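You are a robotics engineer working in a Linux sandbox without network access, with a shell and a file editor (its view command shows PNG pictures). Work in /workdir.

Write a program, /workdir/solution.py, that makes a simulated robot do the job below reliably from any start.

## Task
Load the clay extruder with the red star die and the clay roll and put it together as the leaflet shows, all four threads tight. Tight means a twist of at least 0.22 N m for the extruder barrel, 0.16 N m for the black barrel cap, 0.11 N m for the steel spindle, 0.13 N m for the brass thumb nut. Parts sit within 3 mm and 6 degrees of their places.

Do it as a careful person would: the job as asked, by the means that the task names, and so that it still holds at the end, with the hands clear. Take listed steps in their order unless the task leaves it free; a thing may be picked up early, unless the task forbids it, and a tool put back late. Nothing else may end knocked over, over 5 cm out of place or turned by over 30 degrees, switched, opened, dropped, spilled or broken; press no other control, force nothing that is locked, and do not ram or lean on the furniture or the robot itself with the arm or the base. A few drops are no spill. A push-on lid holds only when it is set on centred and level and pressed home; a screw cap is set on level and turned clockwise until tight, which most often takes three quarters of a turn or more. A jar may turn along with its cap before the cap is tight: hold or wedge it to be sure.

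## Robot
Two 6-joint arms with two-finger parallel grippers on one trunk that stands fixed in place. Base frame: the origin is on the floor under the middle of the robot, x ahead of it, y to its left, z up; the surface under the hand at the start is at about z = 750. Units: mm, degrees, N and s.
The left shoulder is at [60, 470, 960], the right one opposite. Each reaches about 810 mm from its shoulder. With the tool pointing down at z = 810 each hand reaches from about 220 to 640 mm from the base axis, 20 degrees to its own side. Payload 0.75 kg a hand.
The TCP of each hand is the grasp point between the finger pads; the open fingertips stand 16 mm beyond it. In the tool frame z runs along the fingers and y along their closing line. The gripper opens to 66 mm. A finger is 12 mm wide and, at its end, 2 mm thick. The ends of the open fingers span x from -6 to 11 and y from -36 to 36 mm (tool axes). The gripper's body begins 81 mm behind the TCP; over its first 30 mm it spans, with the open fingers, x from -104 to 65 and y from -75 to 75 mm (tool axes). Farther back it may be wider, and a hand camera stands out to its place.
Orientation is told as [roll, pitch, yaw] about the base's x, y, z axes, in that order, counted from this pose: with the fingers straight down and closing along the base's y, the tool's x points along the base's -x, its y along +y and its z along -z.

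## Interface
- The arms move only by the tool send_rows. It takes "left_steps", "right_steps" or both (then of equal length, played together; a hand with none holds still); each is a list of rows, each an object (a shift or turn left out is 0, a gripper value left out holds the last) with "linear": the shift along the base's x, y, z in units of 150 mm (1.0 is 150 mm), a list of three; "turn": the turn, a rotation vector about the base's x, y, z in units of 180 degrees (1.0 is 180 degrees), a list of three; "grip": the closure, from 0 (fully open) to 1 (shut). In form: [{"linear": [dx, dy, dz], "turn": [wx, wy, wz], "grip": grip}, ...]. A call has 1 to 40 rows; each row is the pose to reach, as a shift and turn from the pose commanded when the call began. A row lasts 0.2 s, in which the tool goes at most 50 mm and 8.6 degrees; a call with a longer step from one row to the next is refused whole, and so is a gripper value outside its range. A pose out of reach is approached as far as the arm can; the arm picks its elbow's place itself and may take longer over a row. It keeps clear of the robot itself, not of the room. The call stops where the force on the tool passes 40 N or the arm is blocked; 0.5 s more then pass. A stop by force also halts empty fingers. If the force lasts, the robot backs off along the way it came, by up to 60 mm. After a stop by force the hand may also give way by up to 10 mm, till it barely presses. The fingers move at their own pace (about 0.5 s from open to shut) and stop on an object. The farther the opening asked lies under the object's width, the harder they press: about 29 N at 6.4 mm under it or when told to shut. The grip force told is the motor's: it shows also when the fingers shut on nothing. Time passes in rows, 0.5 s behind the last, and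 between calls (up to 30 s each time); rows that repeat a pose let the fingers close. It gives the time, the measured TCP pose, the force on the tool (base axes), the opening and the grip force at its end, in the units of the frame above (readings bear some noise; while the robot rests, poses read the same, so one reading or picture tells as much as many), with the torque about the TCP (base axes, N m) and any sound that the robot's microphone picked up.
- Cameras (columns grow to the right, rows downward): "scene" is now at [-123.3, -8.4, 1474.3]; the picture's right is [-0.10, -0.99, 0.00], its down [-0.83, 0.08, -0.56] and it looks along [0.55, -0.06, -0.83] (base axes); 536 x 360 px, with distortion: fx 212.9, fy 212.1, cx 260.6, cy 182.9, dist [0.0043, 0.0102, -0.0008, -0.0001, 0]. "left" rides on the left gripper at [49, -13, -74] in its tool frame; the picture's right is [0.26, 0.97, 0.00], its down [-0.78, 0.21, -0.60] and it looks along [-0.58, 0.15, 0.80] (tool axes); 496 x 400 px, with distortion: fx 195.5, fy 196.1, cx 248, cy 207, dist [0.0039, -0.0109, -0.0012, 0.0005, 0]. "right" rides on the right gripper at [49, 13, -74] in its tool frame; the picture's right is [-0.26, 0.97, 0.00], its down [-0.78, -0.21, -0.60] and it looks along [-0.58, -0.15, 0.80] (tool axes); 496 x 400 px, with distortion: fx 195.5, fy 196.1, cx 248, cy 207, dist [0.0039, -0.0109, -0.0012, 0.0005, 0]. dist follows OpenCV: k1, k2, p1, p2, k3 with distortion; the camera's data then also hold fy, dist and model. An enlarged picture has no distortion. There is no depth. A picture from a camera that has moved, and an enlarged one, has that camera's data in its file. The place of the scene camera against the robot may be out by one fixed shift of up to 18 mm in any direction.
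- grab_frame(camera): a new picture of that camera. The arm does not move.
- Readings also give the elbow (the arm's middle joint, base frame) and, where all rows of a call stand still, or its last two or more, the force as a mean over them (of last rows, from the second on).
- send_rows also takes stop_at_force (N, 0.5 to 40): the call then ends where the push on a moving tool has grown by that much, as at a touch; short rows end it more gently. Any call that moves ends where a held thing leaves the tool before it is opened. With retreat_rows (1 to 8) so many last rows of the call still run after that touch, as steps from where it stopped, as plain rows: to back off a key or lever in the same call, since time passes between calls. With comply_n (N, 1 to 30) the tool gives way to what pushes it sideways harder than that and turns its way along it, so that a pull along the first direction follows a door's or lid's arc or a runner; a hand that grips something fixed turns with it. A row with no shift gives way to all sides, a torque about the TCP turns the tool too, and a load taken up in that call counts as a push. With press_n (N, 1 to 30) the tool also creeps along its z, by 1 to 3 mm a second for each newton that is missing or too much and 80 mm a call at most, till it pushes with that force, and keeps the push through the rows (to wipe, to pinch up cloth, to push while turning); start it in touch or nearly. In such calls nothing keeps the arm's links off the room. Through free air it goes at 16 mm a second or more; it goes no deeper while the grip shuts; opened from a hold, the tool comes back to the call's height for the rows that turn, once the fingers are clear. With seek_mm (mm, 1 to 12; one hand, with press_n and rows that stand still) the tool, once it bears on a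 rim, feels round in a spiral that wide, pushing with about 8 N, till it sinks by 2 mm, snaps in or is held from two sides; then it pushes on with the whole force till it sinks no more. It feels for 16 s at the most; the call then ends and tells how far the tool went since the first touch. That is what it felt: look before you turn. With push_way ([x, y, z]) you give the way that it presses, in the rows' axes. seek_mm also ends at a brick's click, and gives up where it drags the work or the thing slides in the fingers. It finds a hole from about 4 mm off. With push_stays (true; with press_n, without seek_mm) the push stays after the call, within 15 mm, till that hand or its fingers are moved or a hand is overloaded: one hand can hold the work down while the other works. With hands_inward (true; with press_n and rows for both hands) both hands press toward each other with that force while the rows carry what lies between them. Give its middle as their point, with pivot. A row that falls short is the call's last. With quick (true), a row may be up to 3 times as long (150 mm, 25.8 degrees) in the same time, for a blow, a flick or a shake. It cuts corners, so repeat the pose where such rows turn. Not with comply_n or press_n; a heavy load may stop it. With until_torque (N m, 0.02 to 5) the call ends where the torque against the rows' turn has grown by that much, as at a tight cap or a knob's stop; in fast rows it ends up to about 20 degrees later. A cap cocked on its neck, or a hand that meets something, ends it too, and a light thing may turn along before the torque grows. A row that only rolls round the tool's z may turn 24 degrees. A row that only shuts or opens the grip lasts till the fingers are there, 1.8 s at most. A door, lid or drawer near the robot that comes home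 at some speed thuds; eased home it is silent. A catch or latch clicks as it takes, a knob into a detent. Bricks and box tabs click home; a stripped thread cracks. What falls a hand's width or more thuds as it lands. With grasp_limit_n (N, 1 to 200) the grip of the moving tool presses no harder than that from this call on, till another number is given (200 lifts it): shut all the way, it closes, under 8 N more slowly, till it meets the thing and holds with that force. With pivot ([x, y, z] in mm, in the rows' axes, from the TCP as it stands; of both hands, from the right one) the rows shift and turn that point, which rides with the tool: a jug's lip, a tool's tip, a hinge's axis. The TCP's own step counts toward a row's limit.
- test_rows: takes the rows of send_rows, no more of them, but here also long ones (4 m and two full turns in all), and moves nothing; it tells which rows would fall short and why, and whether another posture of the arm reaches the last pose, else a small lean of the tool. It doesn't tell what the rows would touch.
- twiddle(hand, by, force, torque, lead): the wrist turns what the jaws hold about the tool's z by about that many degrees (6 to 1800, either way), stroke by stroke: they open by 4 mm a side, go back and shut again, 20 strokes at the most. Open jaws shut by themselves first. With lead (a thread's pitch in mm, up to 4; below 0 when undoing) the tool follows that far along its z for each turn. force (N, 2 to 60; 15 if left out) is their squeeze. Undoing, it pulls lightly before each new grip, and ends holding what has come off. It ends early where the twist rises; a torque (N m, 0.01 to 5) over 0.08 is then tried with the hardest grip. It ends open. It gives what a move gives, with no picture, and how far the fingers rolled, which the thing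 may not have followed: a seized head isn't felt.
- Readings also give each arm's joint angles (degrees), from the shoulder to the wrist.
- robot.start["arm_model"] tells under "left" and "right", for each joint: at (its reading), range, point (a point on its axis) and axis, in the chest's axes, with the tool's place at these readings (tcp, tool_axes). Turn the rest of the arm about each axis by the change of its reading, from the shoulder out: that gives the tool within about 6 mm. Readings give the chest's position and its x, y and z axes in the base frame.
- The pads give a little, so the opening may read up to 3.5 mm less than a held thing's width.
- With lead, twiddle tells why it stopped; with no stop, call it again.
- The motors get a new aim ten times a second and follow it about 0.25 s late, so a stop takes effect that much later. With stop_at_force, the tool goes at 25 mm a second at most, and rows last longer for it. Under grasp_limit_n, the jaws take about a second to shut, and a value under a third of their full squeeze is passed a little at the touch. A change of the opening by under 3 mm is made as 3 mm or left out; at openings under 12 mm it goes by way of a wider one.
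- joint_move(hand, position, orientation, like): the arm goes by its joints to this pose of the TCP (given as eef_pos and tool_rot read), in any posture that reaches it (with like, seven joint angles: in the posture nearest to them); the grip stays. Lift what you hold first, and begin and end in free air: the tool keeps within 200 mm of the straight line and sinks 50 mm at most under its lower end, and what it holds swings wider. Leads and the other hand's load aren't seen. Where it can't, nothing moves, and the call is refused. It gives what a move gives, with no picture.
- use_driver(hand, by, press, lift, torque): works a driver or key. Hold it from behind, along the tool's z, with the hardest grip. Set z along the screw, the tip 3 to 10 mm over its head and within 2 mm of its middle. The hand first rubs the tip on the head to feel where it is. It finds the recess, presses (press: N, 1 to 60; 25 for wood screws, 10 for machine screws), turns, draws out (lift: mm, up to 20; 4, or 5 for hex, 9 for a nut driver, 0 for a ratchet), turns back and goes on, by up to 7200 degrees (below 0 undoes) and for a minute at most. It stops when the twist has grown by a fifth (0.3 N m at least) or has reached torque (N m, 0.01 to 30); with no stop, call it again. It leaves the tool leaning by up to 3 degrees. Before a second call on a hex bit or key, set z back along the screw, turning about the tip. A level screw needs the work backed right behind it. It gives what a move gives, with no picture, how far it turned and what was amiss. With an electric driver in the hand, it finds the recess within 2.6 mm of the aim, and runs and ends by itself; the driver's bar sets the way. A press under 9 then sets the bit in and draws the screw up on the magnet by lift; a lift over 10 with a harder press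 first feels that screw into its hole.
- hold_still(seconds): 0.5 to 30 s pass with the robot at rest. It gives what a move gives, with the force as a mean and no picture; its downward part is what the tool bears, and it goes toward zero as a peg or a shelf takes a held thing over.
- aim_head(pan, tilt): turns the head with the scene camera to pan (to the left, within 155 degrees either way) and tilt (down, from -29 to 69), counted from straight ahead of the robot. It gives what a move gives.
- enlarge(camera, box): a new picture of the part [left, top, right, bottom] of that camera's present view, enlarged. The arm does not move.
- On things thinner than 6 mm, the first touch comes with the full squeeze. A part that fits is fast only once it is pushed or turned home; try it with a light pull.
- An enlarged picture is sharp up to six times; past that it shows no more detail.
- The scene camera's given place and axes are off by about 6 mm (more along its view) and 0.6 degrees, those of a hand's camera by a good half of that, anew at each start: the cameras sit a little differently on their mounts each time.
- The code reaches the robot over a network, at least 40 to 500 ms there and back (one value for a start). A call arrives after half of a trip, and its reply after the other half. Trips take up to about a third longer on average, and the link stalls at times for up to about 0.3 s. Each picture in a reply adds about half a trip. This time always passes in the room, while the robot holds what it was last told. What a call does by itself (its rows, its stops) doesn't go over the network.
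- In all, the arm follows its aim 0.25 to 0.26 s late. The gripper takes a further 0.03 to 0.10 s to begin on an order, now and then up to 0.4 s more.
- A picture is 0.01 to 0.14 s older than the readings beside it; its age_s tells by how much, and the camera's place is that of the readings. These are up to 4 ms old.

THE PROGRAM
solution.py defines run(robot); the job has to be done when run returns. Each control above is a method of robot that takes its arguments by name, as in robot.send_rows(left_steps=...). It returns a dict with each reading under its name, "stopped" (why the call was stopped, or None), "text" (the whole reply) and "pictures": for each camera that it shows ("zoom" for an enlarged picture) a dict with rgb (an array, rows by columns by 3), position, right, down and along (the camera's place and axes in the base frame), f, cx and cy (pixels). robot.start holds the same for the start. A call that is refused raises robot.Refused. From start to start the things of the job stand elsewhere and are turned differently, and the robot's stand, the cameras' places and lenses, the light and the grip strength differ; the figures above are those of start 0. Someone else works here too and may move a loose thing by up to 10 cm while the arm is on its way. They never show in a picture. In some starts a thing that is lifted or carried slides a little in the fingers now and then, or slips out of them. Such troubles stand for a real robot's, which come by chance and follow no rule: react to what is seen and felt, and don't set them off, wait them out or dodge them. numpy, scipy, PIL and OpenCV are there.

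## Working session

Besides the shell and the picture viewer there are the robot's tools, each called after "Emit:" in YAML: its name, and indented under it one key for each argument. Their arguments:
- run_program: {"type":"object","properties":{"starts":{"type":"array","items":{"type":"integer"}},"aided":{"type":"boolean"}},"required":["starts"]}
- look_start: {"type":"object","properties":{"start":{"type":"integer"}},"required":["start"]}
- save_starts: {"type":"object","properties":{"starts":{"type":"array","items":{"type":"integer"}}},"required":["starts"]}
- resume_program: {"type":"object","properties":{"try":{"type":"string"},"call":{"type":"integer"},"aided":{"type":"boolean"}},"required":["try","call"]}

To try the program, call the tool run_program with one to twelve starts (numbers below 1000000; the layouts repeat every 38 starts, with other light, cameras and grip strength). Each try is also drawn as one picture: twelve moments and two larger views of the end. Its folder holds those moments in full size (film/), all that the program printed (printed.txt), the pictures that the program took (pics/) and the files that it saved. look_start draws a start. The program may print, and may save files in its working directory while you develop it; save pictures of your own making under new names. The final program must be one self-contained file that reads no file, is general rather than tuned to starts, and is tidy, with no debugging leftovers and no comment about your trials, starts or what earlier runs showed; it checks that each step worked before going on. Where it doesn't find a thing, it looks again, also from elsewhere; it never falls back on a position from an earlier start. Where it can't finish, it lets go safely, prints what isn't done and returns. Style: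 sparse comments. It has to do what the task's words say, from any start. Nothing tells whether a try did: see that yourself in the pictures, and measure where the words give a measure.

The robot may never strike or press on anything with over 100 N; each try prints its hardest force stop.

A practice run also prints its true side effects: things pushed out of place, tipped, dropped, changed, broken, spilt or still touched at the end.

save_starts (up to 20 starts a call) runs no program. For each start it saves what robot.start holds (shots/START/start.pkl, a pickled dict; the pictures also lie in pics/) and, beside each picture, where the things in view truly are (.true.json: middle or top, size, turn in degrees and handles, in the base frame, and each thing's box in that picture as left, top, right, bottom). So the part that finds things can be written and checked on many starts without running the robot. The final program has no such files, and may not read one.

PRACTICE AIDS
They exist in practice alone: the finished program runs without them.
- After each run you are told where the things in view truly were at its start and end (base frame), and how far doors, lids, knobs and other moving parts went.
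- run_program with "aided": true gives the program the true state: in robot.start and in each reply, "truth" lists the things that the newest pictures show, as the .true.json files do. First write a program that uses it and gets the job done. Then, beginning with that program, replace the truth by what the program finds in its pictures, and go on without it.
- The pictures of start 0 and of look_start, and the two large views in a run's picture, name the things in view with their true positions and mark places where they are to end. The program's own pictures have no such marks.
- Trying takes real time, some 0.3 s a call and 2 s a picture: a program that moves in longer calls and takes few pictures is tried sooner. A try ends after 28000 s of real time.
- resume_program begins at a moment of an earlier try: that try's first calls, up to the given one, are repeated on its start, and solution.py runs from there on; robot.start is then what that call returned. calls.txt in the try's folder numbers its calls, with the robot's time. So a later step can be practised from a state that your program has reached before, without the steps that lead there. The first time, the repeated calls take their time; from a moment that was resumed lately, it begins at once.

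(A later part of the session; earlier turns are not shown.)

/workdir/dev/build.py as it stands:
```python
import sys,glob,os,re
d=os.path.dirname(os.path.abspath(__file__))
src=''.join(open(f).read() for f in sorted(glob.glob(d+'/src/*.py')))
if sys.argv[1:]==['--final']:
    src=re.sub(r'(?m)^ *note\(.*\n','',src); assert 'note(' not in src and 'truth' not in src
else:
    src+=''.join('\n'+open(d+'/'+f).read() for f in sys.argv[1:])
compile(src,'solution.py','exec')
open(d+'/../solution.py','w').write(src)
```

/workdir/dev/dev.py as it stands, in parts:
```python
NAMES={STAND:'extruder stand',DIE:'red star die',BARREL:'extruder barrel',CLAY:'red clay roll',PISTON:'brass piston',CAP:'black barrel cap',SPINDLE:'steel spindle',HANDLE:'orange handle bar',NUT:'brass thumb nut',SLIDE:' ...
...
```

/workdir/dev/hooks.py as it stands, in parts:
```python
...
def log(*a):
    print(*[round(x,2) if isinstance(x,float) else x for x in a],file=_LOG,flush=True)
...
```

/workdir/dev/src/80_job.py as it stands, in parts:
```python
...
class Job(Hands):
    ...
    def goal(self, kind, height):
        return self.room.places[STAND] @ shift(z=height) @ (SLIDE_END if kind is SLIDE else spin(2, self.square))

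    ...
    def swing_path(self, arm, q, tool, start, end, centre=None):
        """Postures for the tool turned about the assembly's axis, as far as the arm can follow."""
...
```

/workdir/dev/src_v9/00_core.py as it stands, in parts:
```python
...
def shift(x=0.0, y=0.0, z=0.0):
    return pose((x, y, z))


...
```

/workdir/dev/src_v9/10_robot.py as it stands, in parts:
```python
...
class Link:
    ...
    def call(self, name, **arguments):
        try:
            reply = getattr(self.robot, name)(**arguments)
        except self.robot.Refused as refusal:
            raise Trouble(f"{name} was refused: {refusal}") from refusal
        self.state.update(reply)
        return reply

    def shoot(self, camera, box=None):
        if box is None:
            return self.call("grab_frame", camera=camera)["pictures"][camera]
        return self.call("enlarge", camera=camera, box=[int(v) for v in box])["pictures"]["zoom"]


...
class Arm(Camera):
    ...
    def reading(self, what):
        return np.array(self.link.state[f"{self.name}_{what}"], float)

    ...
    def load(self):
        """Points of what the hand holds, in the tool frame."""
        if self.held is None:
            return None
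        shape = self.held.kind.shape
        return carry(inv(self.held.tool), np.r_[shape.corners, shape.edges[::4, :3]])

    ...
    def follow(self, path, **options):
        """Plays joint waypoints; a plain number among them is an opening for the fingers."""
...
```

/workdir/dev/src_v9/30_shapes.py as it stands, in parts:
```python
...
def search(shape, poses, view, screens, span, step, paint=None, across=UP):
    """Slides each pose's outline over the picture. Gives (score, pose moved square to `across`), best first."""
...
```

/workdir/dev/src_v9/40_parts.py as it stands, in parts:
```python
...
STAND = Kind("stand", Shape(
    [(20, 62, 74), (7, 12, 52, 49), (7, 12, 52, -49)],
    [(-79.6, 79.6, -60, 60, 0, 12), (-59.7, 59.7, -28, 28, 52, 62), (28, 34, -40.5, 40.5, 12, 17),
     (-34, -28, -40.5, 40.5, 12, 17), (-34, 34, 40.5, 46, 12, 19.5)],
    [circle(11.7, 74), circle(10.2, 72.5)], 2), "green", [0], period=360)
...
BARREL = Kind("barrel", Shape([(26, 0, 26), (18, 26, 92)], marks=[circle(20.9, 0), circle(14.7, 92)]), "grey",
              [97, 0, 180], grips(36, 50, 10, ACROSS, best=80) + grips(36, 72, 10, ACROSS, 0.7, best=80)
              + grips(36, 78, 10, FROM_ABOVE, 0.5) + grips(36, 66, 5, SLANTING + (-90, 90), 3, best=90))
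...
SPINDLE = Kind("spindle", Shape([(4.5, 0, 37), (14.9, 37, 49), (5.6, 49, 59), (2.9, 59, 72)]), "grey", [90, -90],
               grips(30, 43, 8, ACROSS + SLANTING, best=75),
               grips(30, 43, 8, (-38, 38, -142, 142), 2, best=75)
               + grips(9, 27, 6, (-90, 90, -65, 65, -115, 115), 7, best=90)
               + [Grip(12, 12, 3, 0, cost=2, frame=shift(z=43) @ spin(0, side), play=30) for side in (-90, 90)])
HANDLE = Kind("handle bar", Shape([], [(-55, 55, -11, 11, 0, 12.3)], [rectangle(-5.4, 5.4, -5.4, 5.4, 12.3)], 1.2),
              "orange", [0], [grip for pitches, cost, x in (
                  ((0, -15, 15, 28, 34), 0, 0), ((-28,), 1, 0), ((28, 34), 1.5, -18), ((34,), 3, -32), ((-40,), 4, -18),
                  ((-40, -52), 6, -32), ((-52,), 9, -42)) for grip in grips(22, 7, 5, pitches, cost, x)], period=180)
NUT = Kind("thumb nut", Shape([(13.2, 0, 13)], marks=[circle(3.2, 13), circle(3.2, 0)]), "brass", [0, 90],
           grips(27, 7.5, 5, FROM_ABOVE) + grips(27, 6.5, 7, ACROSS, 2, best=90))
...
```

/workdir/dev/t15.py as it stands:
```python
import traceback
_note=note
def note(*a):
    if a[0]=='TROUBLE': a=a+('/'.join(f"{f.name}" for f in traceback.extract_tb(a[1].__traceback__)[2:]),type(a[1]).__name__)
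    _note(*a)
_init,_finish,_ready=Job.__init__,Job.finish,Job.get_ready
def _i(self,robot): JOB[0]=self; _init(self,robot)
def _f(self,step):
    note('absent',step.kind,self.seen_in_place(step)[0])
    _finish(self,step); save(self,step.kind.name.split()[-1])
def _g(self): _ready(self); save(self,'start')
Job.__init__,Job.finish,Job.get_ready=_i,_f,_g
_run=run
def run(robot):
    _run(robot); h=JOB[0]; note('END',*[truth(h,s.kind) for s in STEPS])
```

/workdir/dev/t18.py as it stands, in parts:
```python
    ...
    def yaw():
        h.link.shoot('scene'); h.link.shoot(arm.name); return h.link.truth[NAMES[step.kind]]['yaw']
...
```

```bash
cd /workdir/dev; cat > /tmp/tq2.py <<'EOF'
import glob,re,numpy as np,sys
for which in ('inspect barrel 0|inspect barrel 1','barrel cap','inspect spindle','thumb nut'):
  rows=[]
  for d in sorted(sum([glob.glob(f'/workdir/runs/{p}_start*') for p in sys.argv[1:]],[])):
    L=open(d+'/log.txt').read().split('\n'); cur=[]; pitch=''; y0=None; downs=0
    g=max(float(l.split()[3]) for l in L if re.match(r'\S+ shut ',l))
    for l in L:
        m=re.match(r'\S+ stroke (\S+) (\S+) (\S+) (\S+)',l); y=re.search(r'yaw(-?\d+)',l)
        if ' over ' in l: downs=0
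        if re.match(r'\S+ down [1-9]',l): downs+=1
        if ' rest ' in l: y0=int(y[1]) if y else None
        if ' strokes ' in l: pitch=' '.join(l.split()[2:4])
        if m and y: cur.append((float(m[4]),int(y[1])))
        if ' inspect ' in l and cur:
            if re.search(which,l) and y0 is not None:
                rows.append((g,d[14:].replace('_start','/'),pitch,downs,' '.join(f'{(y0-yy+180)%360-180}:{int(round(100*f))}' for f,yy in cur[-12:])))
            cur=[]
  if which!='thumb nut': rows=sorted(rows)[::3]
  print(which)
  for r in sorted(rows): print(*r)
EOF
python3 /tmp/tq2.py 037 039 040 041 043
```

```text
inspect barrel 0|inspect barrel 1
21.2 039/49 right 0 0 -21:8 -11:-1 -1:8 3:19 4:50 5:24 5:58
22.4 039/130 left -40 0 -15:-1 -5:-4 4:26 6:34 6:28 6:19
26.4 039/92 left -40 0 -18:4 -8:0 3:24 6:51 6:23 7:30
29.1 037/54 left -40 0 -15:2 -4:-3 5:34 8:42 8:36 8:44
29.5 037/43 left -28 0 -18:-3 -8:-6 2:-2 12:-2 22:2 31:2 41:-2 51:-1 57:45 60:51 60:25
31.4 037/47 left -28 0 -19:-2 -9:-1 1:12 5:19 8:58 8:25
32.4 037/53 left -28 3 -25:-5 -15:-4 -5:-15 5:1 14:27 19:44 20:45
33.3 037/44 left -28 0 -23:-1 -12:-3 -3:-5 4:32 7:52 7:22 8:47
33.3 040/89 left -15 0 -26:-1 -16:0 -6:-1 3:33 7:49 7:70
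33.4 041/132 right -40 0 -21:-4 -11:-1 0:10 4:46 7:62 7:60
33.6 039/39 right -40 0 -23:9 -13:-4 -3:-2 6:44 8:66 9:32
34.0 039/95 right -40 0 -19:4 -9:-2 1:13 7:46 8:55 9:56
barrel cap
21.2 039/49 right 0 0 -22:6 -12:19 -3:24 5:40 6:54 7:67
22.4 039/130 left -90 0 -23:6 -13:2 -4:1 5:21 6:40 7:28
26.4 039/92 left -90 0 -19:8 -9:7 1:5 4:23 7:37 8:39
29.1 037/54 left -90 0 -18:-3 -8:4 1:14 4:30 7:48 7:6
29.5 037/43 left -40 0 -26:5 -16:9 -6:10 4:46 8:45 10:41
31.4 037/47 left -40 0 -23:5 -13:8 -3:8 6:41 9:22 9:68
32.4 037/53 left -40 1 -18:-4 -8:2 2:8 12:18 19:19 22:72
33.3 037/44 left -40 0 -23:-8 -13:-13 -4:4 6:12 16:19 23:68
33.3 040/89 left -28 1 -27:6 -17:12 -7:20 3:53 4:44 5:59
33.4 041/132 right -90 0 -29:-1 -19:2 -10:10 1:9 6:56 8:55
33.6 039/39 right -40 0 -29:-2 -20:-4 -10:14 0:24 7:72 7:59
34.0 039/95 right -40 0 -24:-1 -14:10 -4:15 4:53 7:89 7:76
inspect spindle
21.2 039/49 right 0 0 -21:12 -12:12 -8:4 -2:16 0:20 0:11
22.4 039/130 left -90 1 -19:4 -9:9 0:10 0:5 0:-4 0:13 0:12 0:21 0:-2 0:23
26.4 039/92 left -90 0 -10:14 -1:14 0:3 0:1 0:13 0:4 0:25
29.2 039/50 left -90 1 -29:-7 -19:-5 -9:2 0:18 0:10 0:27 3:22
30.3 039/42 left -40 1 -30:9 -20:0 -10:10 0:9 0:1 0:29
31.5 037/45 right -40 0 -24:6 -14:7 -4:16 0:3 1:29 1:21
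33.2 037/56 right -90 0 -21:2 -10:9 -1:6 -1:3 -1:2 0:28 0:8 0:37
33.3 037/55 left -40 1 -18:8 -7:11 1:37 1:22 1:18 1:24
33.3 041/87 right 0 0 -24:3 -14:16 -4:19 0:15 0:32 0:11
33.5 037/51 left -40 0 -25:-3 -15:0 -5:9 0:22 0:14 0:18
33.6 040/93 left -40 1 -17:5 -7:15 0:42 0:10 0:29 1:17
thumb nut
21.2 039/49 right 0 0 -27:-1 -17:0 -7:16 0:19 1:15 2:11 3:17 3:10
21.3 043/49 right 0 0 -24:1 -14:2 -4:13 2:16 2:8 3:18 4:16 5:26
22.3 043/130 left -52 0 -25:-8 -15:1 -6:4 0:13 6:12 9:10 10:10 10:18 10:11 10:7 10:8
22.4 039/130 left -52 0 -27:-4 -17:-1 -7:8 1:-1 3:12 8:16 9:10 9:10 9:16 9:4 9:18
23.1 041/127 left -28 0 -2:13 0:5 0:15 0:15 0:-2 0:12 1:13 1:12 1:11 1:8 1:2 1:22
23.7 037/48 right -40 0 -23:1 -13:0 -3:5 4:7 7:5 7:10 8:12 8:3 8:9 8:10 8:21
26.4 039/92 left -52 0 -12:3 -2:-5 8:-4 18:2 27:16 30:21 32:10 32:-1 32:20 32:-16 33:17 33:14
27.5 041/121 right -40 0 -8:2 1:15 10:21 13:10 13:7 13:12 13:10 14:28
28.4 039/41 left -28 3 4:14 4:10 5:16 5:13 5:0 5:9 5:-3 5:11 5:7 6:11 6:8 6:17
29.2 039/50 right -52 0 -42:-3 -32:-1 -23:4 -13:4 -3:1 4:10 4:11 9:23 11:22 11:16
29.4 040/83 right -40 0 -31:3 -21:0 -11:12 -4:17 -3:7 -3:25 -2:19
29.5 037/43 left -40 0 -26:-1 -16:3 -8:17 -3:26 -2:12 -2:18
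30.3 039/42 left -40 0 -30:7 -20:4 -10:14 0:11 7:15 7:7 9:33
30.3 039/94 right -52 1 -25:1 -17:1 -7:6 1:8 1:6 1:22 1:22 1:20
31.4 037/47 left -40 0 -31:-1 -21:-1 -11:2 -1:4 7:11 11:19 11:9 11:30
31.5 037/45 right -40 0 -31:4 -21:2 -11:-3 -2:1 6:26 10:23 10:21
31.5 039/52 left -40 1 -13:2 -3:4 6:10 10:9 10:4 11:22 12:12 12:19
32.4 037/53 left -40 0 -37:2 -28:1 -18:-2 -8:4 -2:1 3:6 9:22 9:2 9:18 9:18 9:9
33.2 037/56 right -52 0 -33:1 -23:0 -14:8 -7:19 -2:15 -2:-1 -1:21 -1:15 -1:19
33.2 037/57 right -52 0 -49:-2 -40:7 -30:2 -20:-6 -10:-7 -2:6 2:14 6:20 11:33
33.3 037/44 left -40 0 -32:1 -22:-6 -12:-6 -2:-2 7:21 10:13 11:17 11:26
33.3 037/55 left -40 0 -22:-5 -12:-1 -2:2 7:11 12:15 12:17 13:27
33.3 039/40 right -40 0 -27:0 -17:-1 -7:3 3:14 9:12 9:5 10:26 10:12 11:16
33.3 040/89 left -40 0 -36:4 -26:-2 -16:-19 -6:-1 4:1 11:-4 14:19 22:28 26:25 27:17
33.3 041/87 right 0 0 -24:-2 -14:1 -4:13 4:20 8:29 10:23
33.4 039/46 left -40 0 -29:-1 -19:-9 -9:-6 1:5 8:10 8:7 11:26 19:24 23:17
33.4 041/132 right -52 0 -23:-2 -13:5 -4:7 3:19 6:17 10:12 12:14
33.5 037/51 left -40 0 -31:0 -21:1 -10:-10 -1:-12 10:-2 19:11 27:24 27:20 28:32
33.5 040/81 left -40 0 -43:-1 -33:2 -24:-1 -14:13 -9:6 -3:11 0:24 0:11 0:23
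33.6 039/39 right -40 1 -39:-3 -29:0 -20:2 -10:-4 0:14 5:25 8:20 8:16
33.6 040/93 left -40 0 -13:-8 -3:-1 7:11 9:8 11:24 14:26
33.7 037/38 left -40 1 -28:-4 -17:-3 -7:-2 2:4 11:20 11:12 12:15 14:24
34.0 039/95 right -40 0 -34:-1 -24:-22 -14:2 -7:7 -5:13 0:22 0:22 1:22
```

```bash
cd /workdir/dev; cat > /tmp/tq3.py <<'EOF'
import glob,re,numpy as np,sys
w=lambda a,p=360:(a+p/2)%p-p/2
rows=[]
for d in sorted(sum([glob.glob(f'/workdir/runs/{p}_start*') for p in sys.argv[1:]],[])):
    L=open(d+'/log.txt').read().split('\n')
    g=max(float(l.split()[3]) for l in L if re.match(r'\S+ shut ',l))
    Y=lambda l:int(re.search(r'yaw(-?\d+)',l)[1]) if 'yaw' in l else np.nan
    try:
        ih=[i for i,l in enumerate(L) if 'inspect handle' in l][-1]; inn=[i for i,l in enumerate(L) if 'inspect thumb' in l][-1]
    except IndexError: continue
    sp=Y([l for l in L if 'inspect spindle' in l][-1]); h0=Y(L[ih]); n0=Y([l for l in L[ih:inn] if ' rest ' in l][-1])
    E=[l for l in L if ' END ' in l][-1]; e=re.findall(r'unseen|T\(\S+ z\S+ yaw-?\d+',E); e=[Y(x) for x in e]
    z=re.findall(r'z(\d+-\d+)',E)
    rows.append((g,d[14:],f'nutD {w(n0-e[7]):.0f} handle cw {w(h0-e[6],180):.0f} spindle cw {w(sp-e[5]):.0f}  handle-spindle {w(h0-sp,90):.0f}->{w(e[6]-e[5],90):.0f}   nutD-rel {w(n0-e[7])-w(h0-e[6],180):.0f}'))
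for r in sorted(rows): print(*r)
EOF
python3 /tmp/tq3.py 037 039 040 041 043; python3 - <<'EOF'
import json,glob
f=sorted(glob.glob('/workdir/shots/0/pics/*scene*.true.json')+glob.glob('/workdir/start0/pics/*.true.json'))[0]
for t in json.load(open(f))[:20] if isinstance(json.load(open(f)),list) else json.load(open(f)).items(): print(t)
EOF
```

```text
21.2 039_start49 nutD 3 handle cw 1 spindle cw -2  handle-spindle 1->-2   nutD-rel 2
21.3 043_start49 nutD 6 handle cw -1 spindle cw 0  handle-spindle 0->1   nutD-rel 7
22.3 043_start130 nutD 18 handle cw 4 spindle cw 0  handle-spindle 0->-4   nutD-rel 14
22.4 039_start130 nutD 9 handle cw 0 spindle cw 0  handle-spindle 2->2   nutD-rel 9
23.1 041_start127 nutD 0 handle cw -5 spindle cw 1  handle-spindle -1->5   nutD-rel 5
23.7 037_start48 nutD 8 handle cw 1 spindle cw 0  handle-spindle 1->0   nutD-rel 7
26.4 039_start92 nutD 33 handle cw -4 spindle cw 0  handle-spindle -1->3   nutD-rel 37
27.5 041_start121 nutD 14 handle cw 2 spindle cw 0  handle-spindle 3->1   nutD-rel 12
28.4 039_start41 nutD 6 handle cw -3 spindle cw 0  handle-spindle 0->3   nutD-rel 9
29.2 039_start50 nutD 11 handle cw -5 spindle cw 0  handle-spindle 0->5   nutD-rel 16
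29.4 040_start83 nutD -2 handle cw -3 spindle cw 0  handle-spindle 0->3   nutD-rel 1
29.5 037_start43 nutD -2 handle cw 2 spindle cw -1  handle-spindle 1->-2   nutD-rel -4
30.3 039_start42 nutD 9 handle cw -4 spindle cw 0  handle-spindle 0->4   nutD-rel 13
30.3 039_start94 nutD 1 handle cw 1 spindle cw 0  handle-spindle 0->-1   nutD-rel 0
31.4 037_start47 nutD 11 handle cw -2 spindle cw 0  handle-spindle 2->4   nutD-rel 13
31.5 037_start45 nutD 10 handle cw -4 spindle cw 0  handle-spindle -2->2   nutD-rel 14
31.5 039_start52 nutD 12 handle cw 1 spindle cw 0  handle-spindle -2->-3   nutD-rel 11
32.4 037_start53 nutD 9 handle cw 2 spindle cw 0  handle-spindle 0->-2   nutD-rel 7
33.2 037_start56 nutD -1 handle cw 0 spindle cw -1  handle-spindle 2->1   nutD-rel -1
33.2 037_start57 nutD 11 handle cw 1 spindle cw 0  handle-spindle 0->-1   nutD-rel 10
33.3 037_start44 nutD 10 handle cw 2 spindle cw 0  handle-spindle 1->-1   nutD-rel 8
33.3 037_start55 nutD 12 handle cw 2 spindle cw 0  handle-spindle 2->0   nutD-rel 10
33.3 039_start40 nutD 10 handle cw -2 spindle cw 0  handle-spindle 0->2   nutD-rel 12
33.3 040_start89 nutD 27 handle cw -2 spindle cw 0  handle-spindle 2->4   nutD-rel 29
33.3 041_start87 nutD 10 handle cw -4 spindle cw 0  handle-spindle 0->4   nutD-rel 14
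33.4 039_start46 nutD 23 handle cw -3 spindle cw 0  handle-spindle 1->4   nutD-rel 26
33.4 041_start132 nutD 12 handle cw -2 spindle cw 0  handle-spindle -1->1   nutD-rel 14
33.5 037_start51 nutD 27 handle cw -4 spindle cw 0  handle-spindle 0->4   nutD-rel 31
33.5 040_start81 nutD 0 handle cw 2 spindle cw 0  handle-spindle 1->-1   nutD-rel -2
33.6 039_start39 nutD 8 handle cw -2 spindle cw -1  handle-spindle 0->1   nutD-rel 10
33.6 040_start93 nutD 14 handle cw 2 spindle cw 0  handle-spindle 0->-2   nutD-rel 12
33.7 037_start38 nutD 14 handle cw -2 spindle cw 0  handle-spindle 3->5   nutD-rel 16
34.0 039_start95 nutD 0 handle cw 1 spindle cw 0  handle-spindle 1->0   nutD-rel -1
('time_s', 0.0)
('things', [{'name': 'extruder stand', 'centre': [500.0, 30.0, 797.0], 'size': [160.0, 120.0, 74.0], 'yaw': -90.0, 'tilt': 0, 'foot_top_z': [760.0, 834.0], 'box': [219, 143, 257, 171]}, {'name': 'red star die', 'centre': [268.0, 109.0, 760.0], 'size': [37.0, 37.0, 18.0], 'yaw': 124.0, 'tilt': 6, 'foot_top_z': [748.0, 771.0], 'box': [214, 202, 225, 212]}, {'name': 'red clay roll', 'centre': [421.0, 201.0, 788.0], 'size': [28.0, 28.0, 56.0], 'yaw': 33.0, 'tilt': 0, 'foot_top_z': [760.0, 816.0], 'box': [190, 166, 200, 179]}, {'name': 'brass piston', 'centre': [267.0, 322.0, 767.0], 'size': [29.0, 29.0, 24.0], 'yaw': -178.0, 'tilt': 27, 'foot_top_z': [749.0, 784.0], 'box': [157, 208, 166, 216]}, {'name': 'orange handle bar', 'centre': [378.0, -221.0, 766.0], 'size': [110.0, 22.0, 12.0], 'yaw': 76.0, 'tilt': 0, 'foot_top_z': [760.0, 772.0], 'box': [286, 172, 314, 180]}, {'name': 'white catch slide', 'centre': [351.0, -46.0, 768.0], 'size': [54.0, 110.0, 16.0], 'yaw': -105.0, 'tilt': 0, 'foot_top_z': [760.0, 776.0], 'box': [249, 172, 267, 198]}, {'name': 'extruder barrel', 'centre': [486.0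, 363.0, 783.0], 'size': [52.0, 52.0, 92.0], 'yaw': -162.0, 'tilt': 97, 'foot_top_z': [752.0, 815.0], 'box': [147, 151, 164, 176]}, {'name': 'black barrel cap', 'centre': [472.0, -307.0, 780.0], 'size': [48.0, 48.0, 40.0], 'yaw': -117.0, 'tilt': 0, 'foot_top_z': [760.0, 800.0], 'box': [309, 148, 321, 162]}, {'name': 'steel spindle', 'centre': [299.0, -248.0, 775.0], 'size': [30.0, 30.0, 72.0], 'yaw': 30.0, 'tilt': 90, 'foot_top_z': [760.0, 790.0], 'box': [306, 183, 316, 196]}, {'name': 'brass thumb nut', 'centre': [478.0, -207.0, 766.0], 'size': [27.0, 27.0, 13.0], 'yaw': -12.0, 'tilt': 0, 'foot_top_z': [760.0, 773.0], 'box': [288, 154, 295, 160]}, {'name': 'extruder ware board', 'centre': [440.0, 30.0, 763.0], 'size': [800.0, 320.0, 26.0], 'yaw': -90.0, 'tilt': 0, 'foot_top_z': [750.0, 776.0], 'box': [132, 136, 341, 214]}, {'name': 'blue round die', 'centre': [345.0, 190.0, 769.0], 'size': [37.0, 37.0, 18.0], 'yaw': -90.0, 'tilt': 0, 'foot_top_z': [760.0, 778.0], 'box': [193, 185, 203, 195]}, {'name': 'yellow square die', 'centre': [345.0, 340.0, 769.0], 'size': [37.0, 37.0, 18.0], 'yaw': -90.0, 'tilt': 0, 'foot_top_z': [760.0, 778.0], 'box': [153, 189, 163, 198]}, {'name': 'extruder leaflet', 'centre': [718.0, -8.0, 883.0], 'size': [420.0, 193.0, 265.0], 'yaw': -89.0, 'tilt': 0, 'foot_top_z': [750.0, 1015.0], 'box': [185, 64, 288, 143]}])
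```

```bash
cd /workdir/dev; cat > t19.py <<'EOF'
class Done(Exception): pass
def experiment(L):
    h,arm,grip,step,start=L['self'],L['arm'],L['grip'],L['step'],L['start']; span=L['span']
    tool=h.goal(NUT,step.seat+L['lift'])@start; at=[L['angle']]
    def yaws():
        h.link.shoot('scene'); t=h.link.truth; return [t[NAMES[k]]['yaw'] for k in (NUT,HANDLE,SPINDLE,BARREL,STAND)]
    def regrip(a,F):
        back=h.swing_path(arm,arm.joints,tool,-at[0],-a); arm.follow([grip.opening]+back+back[-1:]); at[0]=a
        arm.follow([0],grasp_limit_n=F)
    def turn(by,tag):
        p=h.swing_path(arm,arm.joints,shift(z=-1.5)@tool,-at[0],-at[0]-by); arm.follow(p); at[0]+=by
        t1=arm.reading('ft_torque')[2]; f=arm.reading('gripper_force')
        r=h.link.call('hold_still',seconds=0.5); t2=arm.reading('ft_torque')[2]
        note('X',tag,by,f,round(t1-base,2),round(t2-base,2),yaws())
    base=np.median(h.free_torques); note('X base',base,span,yaws())
    for F in (4,4,4,7,7,10,10,13,13,16,16,19,19,22,22,26,26,200,200,200):
        regrip(0,F); turn(40,'up')
    for F in (4,7,10,13,16,19,22,26,200,200):
        regrip(40,F); turn(-30,'undo')
    for k in range(3):
        regrip(0,21)
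        for i in range(6): turn(10,'short')
    for k in range(5):
        regrip(0,21); turn(60,'long')
    for F in (4,7,10,13,16,19,22,26,200):
        regrip(40,F); turn(-20,'undo')
    raise Done
_note2=note
def note(*a):
    _note2(*a)
    if a[0]=='stroke':
        L=sys._getframe(1).f_locals
        if L['step'].kind is NUT and L['self'].to_turn<45: experiment(L)
_run2=run
def run(robot):
    try: _run2(robot)
    except Done: pass
EOF
python3 build.py hooks.py dev.py t15.py t19.py
```

```text
(no output)
```

Emit:
run_program:
  starts: [87,132]
  aided: true

```text
start 87: the program ran to its end; ended at 1527 s after 1075 calls; force stops 0; side effects: ex nut is still touched; picture: runs/044_start87/film.png
truly, at the start (base frame, mm): extruder stand middle [442.0, -337.0, 797.0], turned -169.0 degrees; red star die middle [458.0, 114.0, 769.0], turned 125.0 degrees; red clay roll middle [274.0, -90.0, 788.0], turned 94.0 degrees; brass piston middle [405.0, 185.0, 772.0], turned -35.0 degrees; orange handle bar middle [312.0, -177.0, 766.0], turned -77.0 degrees; white catch slide middle [344.0, 45.0, 768.0], turned -152.0 degrees; extruder barrel middle [545.0, 257.0, 783.0], turned 90.0 degrees; black barrel cap middle [485.0, -217.0, 780.0], turned -106.0 degrees; steel spindle middle [375.0, -151.0, 775.0], turned 139.0 degrees; brass thumb nut middle [376.0, -222.0, 766.0], turned -6.0 degrees; blue round die middle [331.0, 138.0, 769.0], turned -89.0 degrees; extruder ware board middle [428.0, -21.0, 763.0], turned -89.0 degrees; yellow square die middle [330.0, 288.0, 769.0], turned -89.0 degrees
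truly, at the end (base frame, mm): extruder stand middle [444.0, -334.0, 797.0], turned -170.0 degrees; red star die middle [443.0, -334.0, 835.0], turned -175.0 degrees; red clay roll middle [445.0, -333.0, 872.0], turned 56.0 degrees; brass piston middle [444.0, -334.0, 912.0], turned 17.0 degrees; orange handle bar middle [444.0, -334.0, 979.0], turned -81.0 degrees; white catch slide middle [345.0, 46.0, 768.0], turned -152.0 degrees; extruder barrel middle [444.0, -334.0, 868.0], turned -151.0 degrees; black barrel cap middle [444.0, -334.0, 923.0], turned -122.0 degrees; steel spindle middle [444.0, -334.0, 961.0], turned -172.0 degrees; brass thumb nut middle [444.0, -334.0, 991.0], turned 29.0 degrees; yellow square die middle [330.0, 289.0, 769.0], turned -89.0 degrees; extruder ware board middle [429.0, -20.0, 763.0], turned -89.0 degrees; blue round die middle [332.0, 139.0, 769.0], turned -89.0 degrees
Setback: the right arm: stopped in row 7 (right hand): the held thing left the tool; the commanded pose is now the measured one.
Setback: the spindle is not where it was.

start 132: the program ran to its end; ended at 1546 s after 1044 calls; force stops 0; side effects: ex nut is still touched; picture: runs/044_start132/film.png
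truly, at the start (base frame, mm): extruder stand middle [550.0, -20.0, 797.0], turned -90.0 degrees; red star die middle [453.0, 166.0, 769.0], turned -61.0 degrees; red clay roll middle [492.0, 323.0, 788.0], turned -90.0 degrees; brass piston middle [509.0, 265.0, 772.0], turned -100.0 degrees; orange handle bar middle [441.0, -226.0, 766.0], turned -35.0 degrees; white catch slide middle [402.0, -102.0, 768.0], turned -13.0 degrees; extruder barrel middle [402.0, 37.0, 783.0], turned 78.0 degrees; black barrel cap middle [683.0, -302.0, 770.0], turned -156.0 degrees; steel spindle middle [344.0, -282.0, 775.0], turned -4.0 degrees; brass thumb nut middle [453.0, -318.0, 766.0], turned -12.0 degrees; blue round die middle [395.0, 140.0, 769.0], turned -90.0 degrees; yellow square die middle [395.0, 290.0, 769.0], turned -90.0 degrees; extruder ware board middle [490.0, -20.0, 763.0], turned -90.0 degrees
truly, at the end (base frame, mm): extruder stand middle [550.0, -19.0, 797.0], turned -90.0 degrees; orange handle bar middle [551.0, -20.0, 979.0], turned 161.0 degrees; white catch slide middle [402.0, -102.0, 768.0], turned -13.0 degrees; extruder barrel middle [550.0, -19.0, 868.0], turned 104.0 degrees; black barrel cap middle [550.0, -19.0, 923.0], turned -89.0 degrees; steel spindle middle [550.0, -19.0, 961.0], turned -19.0 degrees; brass thumb nut middle [550.0, -19.0, 991.0], turned 144.0 degrees; extruder ware board middle [490.0, -19.0, 763.0], turned -90.0 degrees; extruder leaflet middle [788.0, -25.0, 883.0], turned -81.0 degrees; blue round die middle [395.0, 140.0, 769.0], turned -90.0 degrees; yellow square die middle [395.0, 290.0, 769.0], turned -90.0 degrees
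Setback: the red star die is not where it was.
Setback: the right arm: stopped (right hand): the held thing left the tool; the commanded pose is now the measured one.
```

```bash
cd /workdir/dev; for d in ../runs/044_start*; do grep -E " X | strokes |rest " $d/log.txt | tail -67 | cut -d' ' -f2- | sed 's/\.0,/,/g; s/\.0\]/]/' | cut -c1-70 > /tmp/$(basename $d).txt; done; paste /tmp/044_start87.txt /tmp/044_start132.txt | column -t -s$'\t'
```

```text
bash: column: command not found
```

```bash
paste -d'|' /tmp/044_start87.txt /tmp/044_start132.txt | awk -F'|' '{printf "%-70s %s\n",$1,$2}'
```

```text
strokes right 0 2.62 120 [ 20.37   8.68  94.85  -0.02  76.45 -60.23] [ strokes left -52 5.59 70 [ 55.5   48.97  42.95 -43.17  54.89  60.18] [
rest [0.76 0.21 1.45] 1.0 T(0,0) z215-228 yaw-152 tilt1                rest [1.53 1.32 0.42] 1.02 T(0,-1) z212-225 yaw82 tilt1
rest [ 0.43  0.01 -0.04] 1.37 T(0,0) z230-244 yaw-29 tilt0             rest [0.34 0.02 0.57] 0.18 T(0,0) z231-244 yaw79 tilt0
strokes right 0 2.62 120 [ 20.45   7.74  91.08  -0.02  81.17 -58.26] [ strokes right -52 5.47 70 [ 32.42  42.98  49.35  43.22  54.37 -60.25] 
X base 0.11 120.0 [-7, -151, 118, -151, -169]                          X base 0.15 70.0 [118, 84, -96, 104, -90]
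X up 40 3.5 0.01 0.02 [-21, -151, 118, -151, -169]                     X up 40 3.9 -0.03 -0.13 [91, 84, -96, 104, -90]
X up 40 2.6 0.04 0.02 [-26, -151, 118, -151, -169]                     X up 40 2.8 -0.02 -0.03 [82, 84, -96, 104, -90]
X up 40 4.5 0.01 -0.04 [-26, -151, 118, -151, -169]                    X up 40 5.0 -0.02 -0.16 [82, 84, -96, 104, -90]
X up 40 5.2 0.04 0.0 [-27, -151, 118, -151, -169]                      X up 40 6.0 -0.02 -0.11 [82, 84, -96, 104, -90]
X up 40 6.7 0.1 0.03 [-31, -151, 118, -151, -169]                      X up 40 7.2 -0.01 -0.08 [81, 84, -96, 104, -90]
X up 40 7.9 0.14 0.08 [-31, -151, 118, -151, -169]                     X up 40 9.2 0.05 -0.1 [80, 84, -96, 104, -90]
X up 40 8.6 0.12 0.1 [-31, -151, 118, -151, -169]                      X up 40 9.8 -0.06 -0.09 [79, 84, -96, 104, -90]
X up 40 12.7 0.14 0.14 [-32, -151, 118, -151, -169]                    X up 40 13.0 0.0 -0.07 [77, 83, -98, 104, -90]
X up 40 12.5 0.13 0.12 [-32, -151, 118, -151, -169]                    X up 40 12.6 0.07 0.0 [77, 83, -98, 104, -90]
X up 40 16.0 0.15 0.13 [-32, -151, 118, -151, -169]                    X up 40 15.3 0.12 -0.05 [76, 83, -98, 104, -90]
X up 40 16.0 0.18 0.11 [-33, -151, 118, -151, -169]                    X up 40 16.1 0.09 -0.03 [75, 83, -98, 104, -90]
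X up 40 19.3 0.11 0.07 [-34, -151, 118, -151, -169]                    X up 40 18.8 0.15 0.05 [72, 83, -98, 104, -90]
X up 40 18.1 0.21 0.19 [-35, -151, 118, -151, -169]                    X up 40 19.6 0.16 0.05 [72, 83, -98, 104, -90]
X up 40 18.7 -0.07 -0.09 [-35, -151, 118, -151, -169]                  X up 40 18.7 0.09 -0.08 [71, 83, -98, 104, -90]
X up 40 19.4 0.07 0.11 [-35, -151, 118, -151, -169]                    X up 40 19.0 0.15 0.0 [71, 83, -98, 104, -90]
X up 40 23.4 0.17 0.11 [-36, -151, 118, -151, -169]                    X up 40 25.8 0.19 0.04 [70, 82, -98, 104, -90]
X up 40 23.6 0.12 0.03 [-37, -151, 118, -151, -169]                    X up 40 25.9 0.14 0.07 [70, 82, -98, 104, -90]
X up 40 33.1 0.32 0.17 [-40, -151, 118, -151, -169]                    X up 40 33.2 0.09 0.01 [66, 82, -98, 104, -90]
X up 40 32.6 0.39 0.25 [-41, -152, 118, -151, -169]                    X up 40 33.1 -0.04 -0.02 [65, 82, -98, 104, -90]
X up 40 33.0 0.36 0.22 [-41, -152, 118, -151, -169]                    X up 40 32.9 0.05 -0.1 [65, 82, -98, 104, -90]
X undo -30 3.2 -0.24 -0.25 [-41, -152, 118, -151, -169]                X undo -30 5.2 -0.31 -0.29 [65, 82, -98, 104, -90]
X undo -30 5.6 -0.3 -0.27 [-40, -150, 119, -151, -169]                 X undo -30 8.3 -0.31 -0.34 [65, 82, -98, 104, -90]
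X undo -30 8.0 -0.35 -0.3 [-40, -150, 119, -151, -169]                 X undo -30 8.6 -0.35 -0.32 [65, 82, -98, 104, -90]
X undo -30 12.5 -0.3 -0.26 [-38, -149, 121, -151, -169]                X undo -30 14.3 -0.38 -0.35 [67, 84, -96, 104, -90]
X undo -30 15.5 -0.22 -0.28 [-14, -125, 144, -151, -169]               X undo -30 15.6 -0.28 -0.31 [90, 107, -74, 104, -90]
X undo -30 20.1 -0.22 -0.22 [15, -95, 174, -151, -169]                 X undo -30 19.1 -0.26 -0.28 [121, 138, -43, 104, -90]
X undo -30 19.3 -0.23 -0.19 [45, -65, -156, -151, -169]                X undo -30 18.7 -0.23 -0.28 [148, 165, -15, 104, -90]
X undo -30 26.0 -0.22 -0.23 [76, -35, -126, -151, -169]                X undo -30 25.5 -0.23 -0.27 [178, -165, 14, 104, -90]
X undo -30 33.8 -0.24 -0.24 [105, -6, -97, -151, -169]                 X undo -30 32.8 -0.27 -0.32 [-152, -135, 45, 104, -90]
X undo -30 33.1 -0.26 -0.24 [134, 24, -67, -151, -169]                 X undo -30 32.3 -0.24 -0.34 [-122, -106, 74, 104, -90]
X short 10 19.5 0.01 -0.02 [124, 13, -77, -151, -169]                  X short 10 19.2 0.0 0.01 [-132, -115, 64, 104, -90]
X short 10 19.0 0.05 -0.01 [114, 4, -87, -151, -169]                   X short 10 18.9 -0.02 -0.01 [-142, -125, 54, 104, -90]
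X short 10 19.3 -0.01 -0.05 [104, -7, -97, -151, -169]                 X short 10 18.7 -0.05 -0.05 [-152, -135, 45, 104, -90]
X short 10 19.3 0.04 0.04 [95, -16, -107, -151, -169]                  X short 10 19.0 -0.01 -0.19 [-162, -145, 35, 104, -90]
X short 10 19.2 0.01 0.04 [85, -26, -117, -151, -169]                  X short 10 19.1 0.04 -0.05 [-171, -155, 25, 104, -90]
X short 10 18.8 0.02 -0.01 [74, -36, -127, -151, -169]                 X short 10 19.4 -0.06 -0.02 [179, -165, 15, 104, -90]
X short 10 19.0 0.0 -0.03 [64, -46, -137, -151, -169]                  X short 10 18.5 -0.02 0.0 [169, -174, 5, 104, -90]
X short 10 18.6 0.05 0.04 [55, -56, -147, -151, -169]                  X short 10 18.5 -0.01 -0.07 [159, 176, -5, 104, -90]
X short 10 18.7 0.04 0.01 [45, -66, -157, -151, -169]                  X short 10 18.8 -0.07 -0.04 [149, 166, -15, 104, -90]
X short 10 18.8 -0.04 0.0 [34, -76, -167, -151, -169]                  X short 10 18.7 -0.07 -0.07 [139, 156, -25, 104, -90]
X short 10 18.9 0.0 -0.02 [25, -86, -177, -151, -169]                  X short 10 18.6 -0.05 -0.02 [129, 146, -34, 104, -90]
X short 10 19.2 0.04 0.04 [15, -96, 173, -151, -169]                   X short 10 18.5 -0.05 0.01 [119, 136, -45, 104, -90]
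X short 10 18.9 -0.04 -0.01 [5, -106, 163, -151, -169]                 X short 10 18.2 0.01 0.03 [110, 126, -54, 104, -90]
X short 10 19.4 0.0 0.04 [-5, -115, 154, -151, -169]                   X short 10 18.3 -0.02 0.01 [100, 116, -64, 104, -90]
X short 10 19.3 0.0 0.02 [-15, -126, 144, -151, -169]                  X short 10 19.0 -0.03 -0.04 [89, 106, -74, 104, -90]
X short 10 19.1 0.17 0.08 [-24, -135, 134, -151, -169]                 X short 10 18.7 0.04 0.02 [80, 97, -83, 104, -90]
X short 10 19.0 0.14 0.13 [-29, -140, 129, -151, -169]                 X short 10 18.4 0.08 0.11 [72, 89, -91, 104, -90]
X short 10 19.6 0.24 0.16 [-37, -147, 122, -151, -169]                 X short 10 18.1 0.15 0.08 [72, 89, -91, 104, -90]
X long 60 17.5 0.18 0.12 [-41, -152, 118, -151, -170]                  X long 60 19.2 0.1 0.08 [65, 82, -98, 104, -90]
X long 60 20.1 0.16 0.13 [-42, -152, 118, -151, -170]                  X long 60 19.6 0.09 0.06 [65, 82, -98, 104, -90]
X long 60 19.6 0.16 0.09 [-42, -152, 118, -151, -170]                  X long 60 20.1 0.06 0.11 [65, 82, -98, 104, -90]
X long 60 17.3 0.11 0.06 [-42, -152, 118, -151, -170]                  X long 60 19.6 0.1 0.1 [65, 82, -98, 104, -90]
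X long 60 19.5 0.01 -0.03 [-43, -152, 118, -151, -170]                 X long 60 19.3 0.07 0.08 [65, 82, -98, 104, -90]
X undo -20 2.7 -0.22 -0.23 [-42, -152, 118, -151, -170]                X undo -20 4.7 -0.28 -0.3 [65, 82, -98, 104, -90]
X undo -20 6.1 -0.26 -0.23 [-42, -151, 118, -151, -170]                X undo -20 5.7 -0.31 -0.3 [65, 82, -98, 104, -90]
X undo -20 8.0 -0.36 -0.25 [-42, -151, 118, -151, -170]                X undo -20 9.1 -0.35 -0.32 [65, 82, -98, 104, -90]
X undo -20 11.6 -0.34 -0.28 [-41, -151, 118, -151, -170]               X undo -20 12.5 -0.41 -0.34 [65, 83, -98, 104, -90]
X undo -20 13.4 -0.34 -0.33 [-41, -151, 119, -151, -170]               X undo -20 16.2 -0.41 -0.33 [67, 85, -96, 104, -90]
X undo -20 19.5 -0.38 -0.32 [-25, -135, 134, -151, -170]               X undo -20 19.2 -0.3 -0.28 [86, 103, -77, 104, -90]
X undo -20 17.8 -0.25 -0.21 [-10, -120, 149, -151, -170]               X undo -20 18.4 -0.27 -0.27 [106, 123, -57, 104, -90]
X undo -20 24.6 -0.24 -0.22 [10, -100, 169, -151, -170]                X undo -20 25.9 -0.3 -0.29 [125, 142, -39, 104, -90]
X undo -20 33.3 -0.25 -0.23 [29, -81, -172, -151, -170]                X undo -20 33.6 -0.25 -0.31 [144, 161, -19, 104, -90]
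```

```bash
cd /workdir/dev; cat > /tmp/tq4.py <<'EOF'
import glob,re,numpy as np,sys
w=lambda a,p=360:(a+p/2)%p-p/2
rows=[]
for d in sorted(sum([glob.glob(f'/workdir/runs/{p}_start*') for p in sys.argv[1:]],[])):
    L=open(d+'/log.txt').read().split('\n')
    g=max(float(l.split()[3]) for l in L if re.match(r'\S+ shut ',l))
    Y=lambda l:int(re.search(r'yaw(-?\d+)',l)[1]) if 'yaw' in l else np.nan
    def ins(p):
        i=[i for i,l in enumerate(L) if re.search(p,l)][-1]; return Y([l for l in L[:i] if ' rest ' in l][-1]),Y(L[i]),[l for l in L[:i] if ' strokes ' in l][-1].split()[3]
    try: b=ins(r'inspect barrel \d'); c=ins('inspect barrel cap'); s=ins('inspect spindle'); n=ins('inspect thumb')
    except IndexError: continue
    E=[l for l in L if ' END ' in l][-1]; e=re.findall(r'unseen|T\(\S+ z\S+ yaw-?\d+',E); e=[Y(x) for x in e]
    db=w(b[1]-e[1])
    rows.append((g,d[14:],f'barrel({b[2]}) own {w(b[0]-b[1]):.0f} end {w(b[0]-e[1]):.0f} | cap({c[2]}) abs {w(c[0]-e[4]):.0f} rel {w(c[0]-e[4])-db:.0f} later {w(c[1]-e[4]):.0f} | spindle({s[2]}) own {w(s[0]-s[1]):.0f} end {w(s[0]-e[5]):.0f} | nut({n[2]}) {w(n[0]-e[7]):.0f}'))
for r in sorted(rows): print(*r)
EOF
python3 /tmp/tq4.py 037 039 040 041 043
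```

```text
21.2 039_start49 barrel(0) own 5 end 13 | cap(0) abs 6 rel -2 later -1 | spindle(0) own 0 end -2 | nut(0) 3
21.3 043_start49 barrel(0) own 6 end 14 | cap(0) abs 7 rel -1 later 3 | spindle(0) own 4 end 4 | nut(0) 6
22.3 043_start130 barrel(-40) own 5 end 14 | cap(-90) abs 8 rel -1 later 1 | spindle(-90) own 0 end 0 | nut(-52) 18
22.4 039_start130 barrel(-40) own 6 end 13 | cap(-90) abs 7 rel 0 later 0 | spindle(-90) own 0 end 0 | nut(-52) 9
23.1 041_start127 barrel(-15) own 8 end 16 | cap(-28) abs 7 rel -1 later 1 | spindle(-40) own 1 end 2 | nut(-28) 0
23.7 037_start48 barrel(-28) own 5 end 13 | cap(-40) abs 8 rel 0 later 0 | spindle(-28) own 1 end 1 | nut(-40) 8
26.4 039_start92 barrel(-40) own 7 end 15 | cap(-90) abs 8 rel 0 later 0 | spindle(-90) own 0 end 0 | nut(-52) 33
27.5 041_start121 barrel(-15) own 6 end 13 | cap(-40) abs 75 rel 68 later 1 | spindle(-40) own 1 end 1 | nut(-40) 14
28.4 039_start41 barrel(0) own 5 end 13 | cap(-15) abs 8 rel 0 later 1 | spindle(-28) own -2 end -2 | nut(-28) 6
29.2 039_start50 barrel(-40) own 8 end 18 | cap(-40) abs 25 rel 15 later 3 | spindle(-90) own 3 end 3 | nut(-52) 11
29.4 040_start83 barrel(-15) own 7 end 15 | cap(-28) abs 8 rel 0 later 0 | spindle(-40) own 0 end 0 | nut(-40) -2
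29.5 037_start43 barrel(-28) own 60 end 70 | cap(-40) abs 10 rel 0 later 0 | spindle(-40) own -1 end -2 | nut(-40) -2
30.3 039_start42 barrel(-28) own 7 end 15 | cap(-28) abs 9 rel 1 later 0 | spindle(-40) own 0 end 0 | nut(-40) 9
30.3 039_start94 barrel(-40) own 8 end 16 | cap(-90) abs 10 rel 2 later 1 | spindle(-90) own 0 end 0 | nut(-52) 1
31.4 037_start47 barrel(-28) own 8 end 17 | cap(-40) abs 9 rel 0 later 0 | spindle(-40) own 0 end 0 | nut(-40) 11
31.5 037_start45 barrel(-15) own 7 end 16 | cap(-40) abs 9 rel 0 later 0 | spindle(-40) own 0 end 0 | nut(-40) 10
31.5 039_start52 barrel(-28) own 6 end 16 | cap(-40) abs 10 rel 0 later 0 | spindle(-40) own 0 end 0 | nut(-40) 12
32.4 037_start53 barrel(-28) own 20 end 26 | cap(-40) abs 21 rel 15 later -1 | spindle(-40) own -3 end -3 | nut(-40) 9
33.2 037_start56 barrel(-40) own 9 end 18 | cap(-40) abs 9 rel 0 later 0 | spindle(-90) own 0 end -1 | nut(-52) -1
33.2 037_start57 barrel(-40) own 8 end 13 | cap(-40) abs 5 rel 0 later -1 | spindle(-90) own 0 end 0 | nut(-52) 11
33.3 037_start44 barrel(-28) own 8 end 16 | cap(-40) abs 23 rel 15 later 0 | spindle(-40) own 0 end 0 | nut(-40) 10
33.3 037_start55 barrel(-15) own 8 end 17 | cap(-28) abs 25 rel 16 later 1 | spindle(-40) own 1 end 1 | nut(-40) 12
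33.3 039_start40 barrel(-15) own 61 end 70 | cap(-40) abs 9 rel 0 later 0 | spindle(-40) own 0 end 0 | nut(-40) 10
33.3 040_start89 barrel(-15) own 7 end 11 | cap(-28) abs 5 rel 1 later 0 | spindle(-40) own 0 end 0 | nut(-40) 27
33.3 041_start87 barrel(0) own 7 end 16 | cap(0) abs 9 rel 0 later 0 | spindle(0) own 0 end 0 | nut(0) 10
33.4 039_start46 barrel(-28) own 67 end 74 | cap(-28) abs 7 rel 0 later 0 | spindle(-40) own 0 end 0 | nut(-40) 23
33.4 041_start132 barrel(-40) own 7 end 16 | cap(-90) abs 9 rel 0 later 0 | spindle(-90) own 0 end 0 | nut(-52) 12
33.5 037_start51 barrel(-15) own 7 end 17 | cap(-28) abs 12 rel 2 later 0 | spindle(-40) own 0 end 0 | nut(-40) 27
33.5 040_start81 barrel(-28) own 8 end 16 | cap(-40) abs 22 rel 14 later 0 | spindle(-40) own 0 end 0 | nut(-40) 0
33.6 039_start39 barrel(-40) own 9 end 16 | cap(-40) abs 7 rel 0 later 0 | spindle(-90) own 0 end -1 | nut(-40) 8
33.6 040_start93 barrel(-15) own 8 end 18 | cap(-28) abs 10 rel 0 later 1 | spindle(-40) own 0 end 0 | nut(-40) 14
33.7 037_start38 barrel(-28) own 8 end 14 | cap(-40) abs 22 rel 16 later -2 | spindle(-40) own 0 end 0 | nut(-40) 14
34.0 039_start95 barrel(-40) own 9 end 16 | cap(-40) abs 7 rel 0 later 0 | spindle(-90) own 0 end 0 | nut(-40) 0
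```

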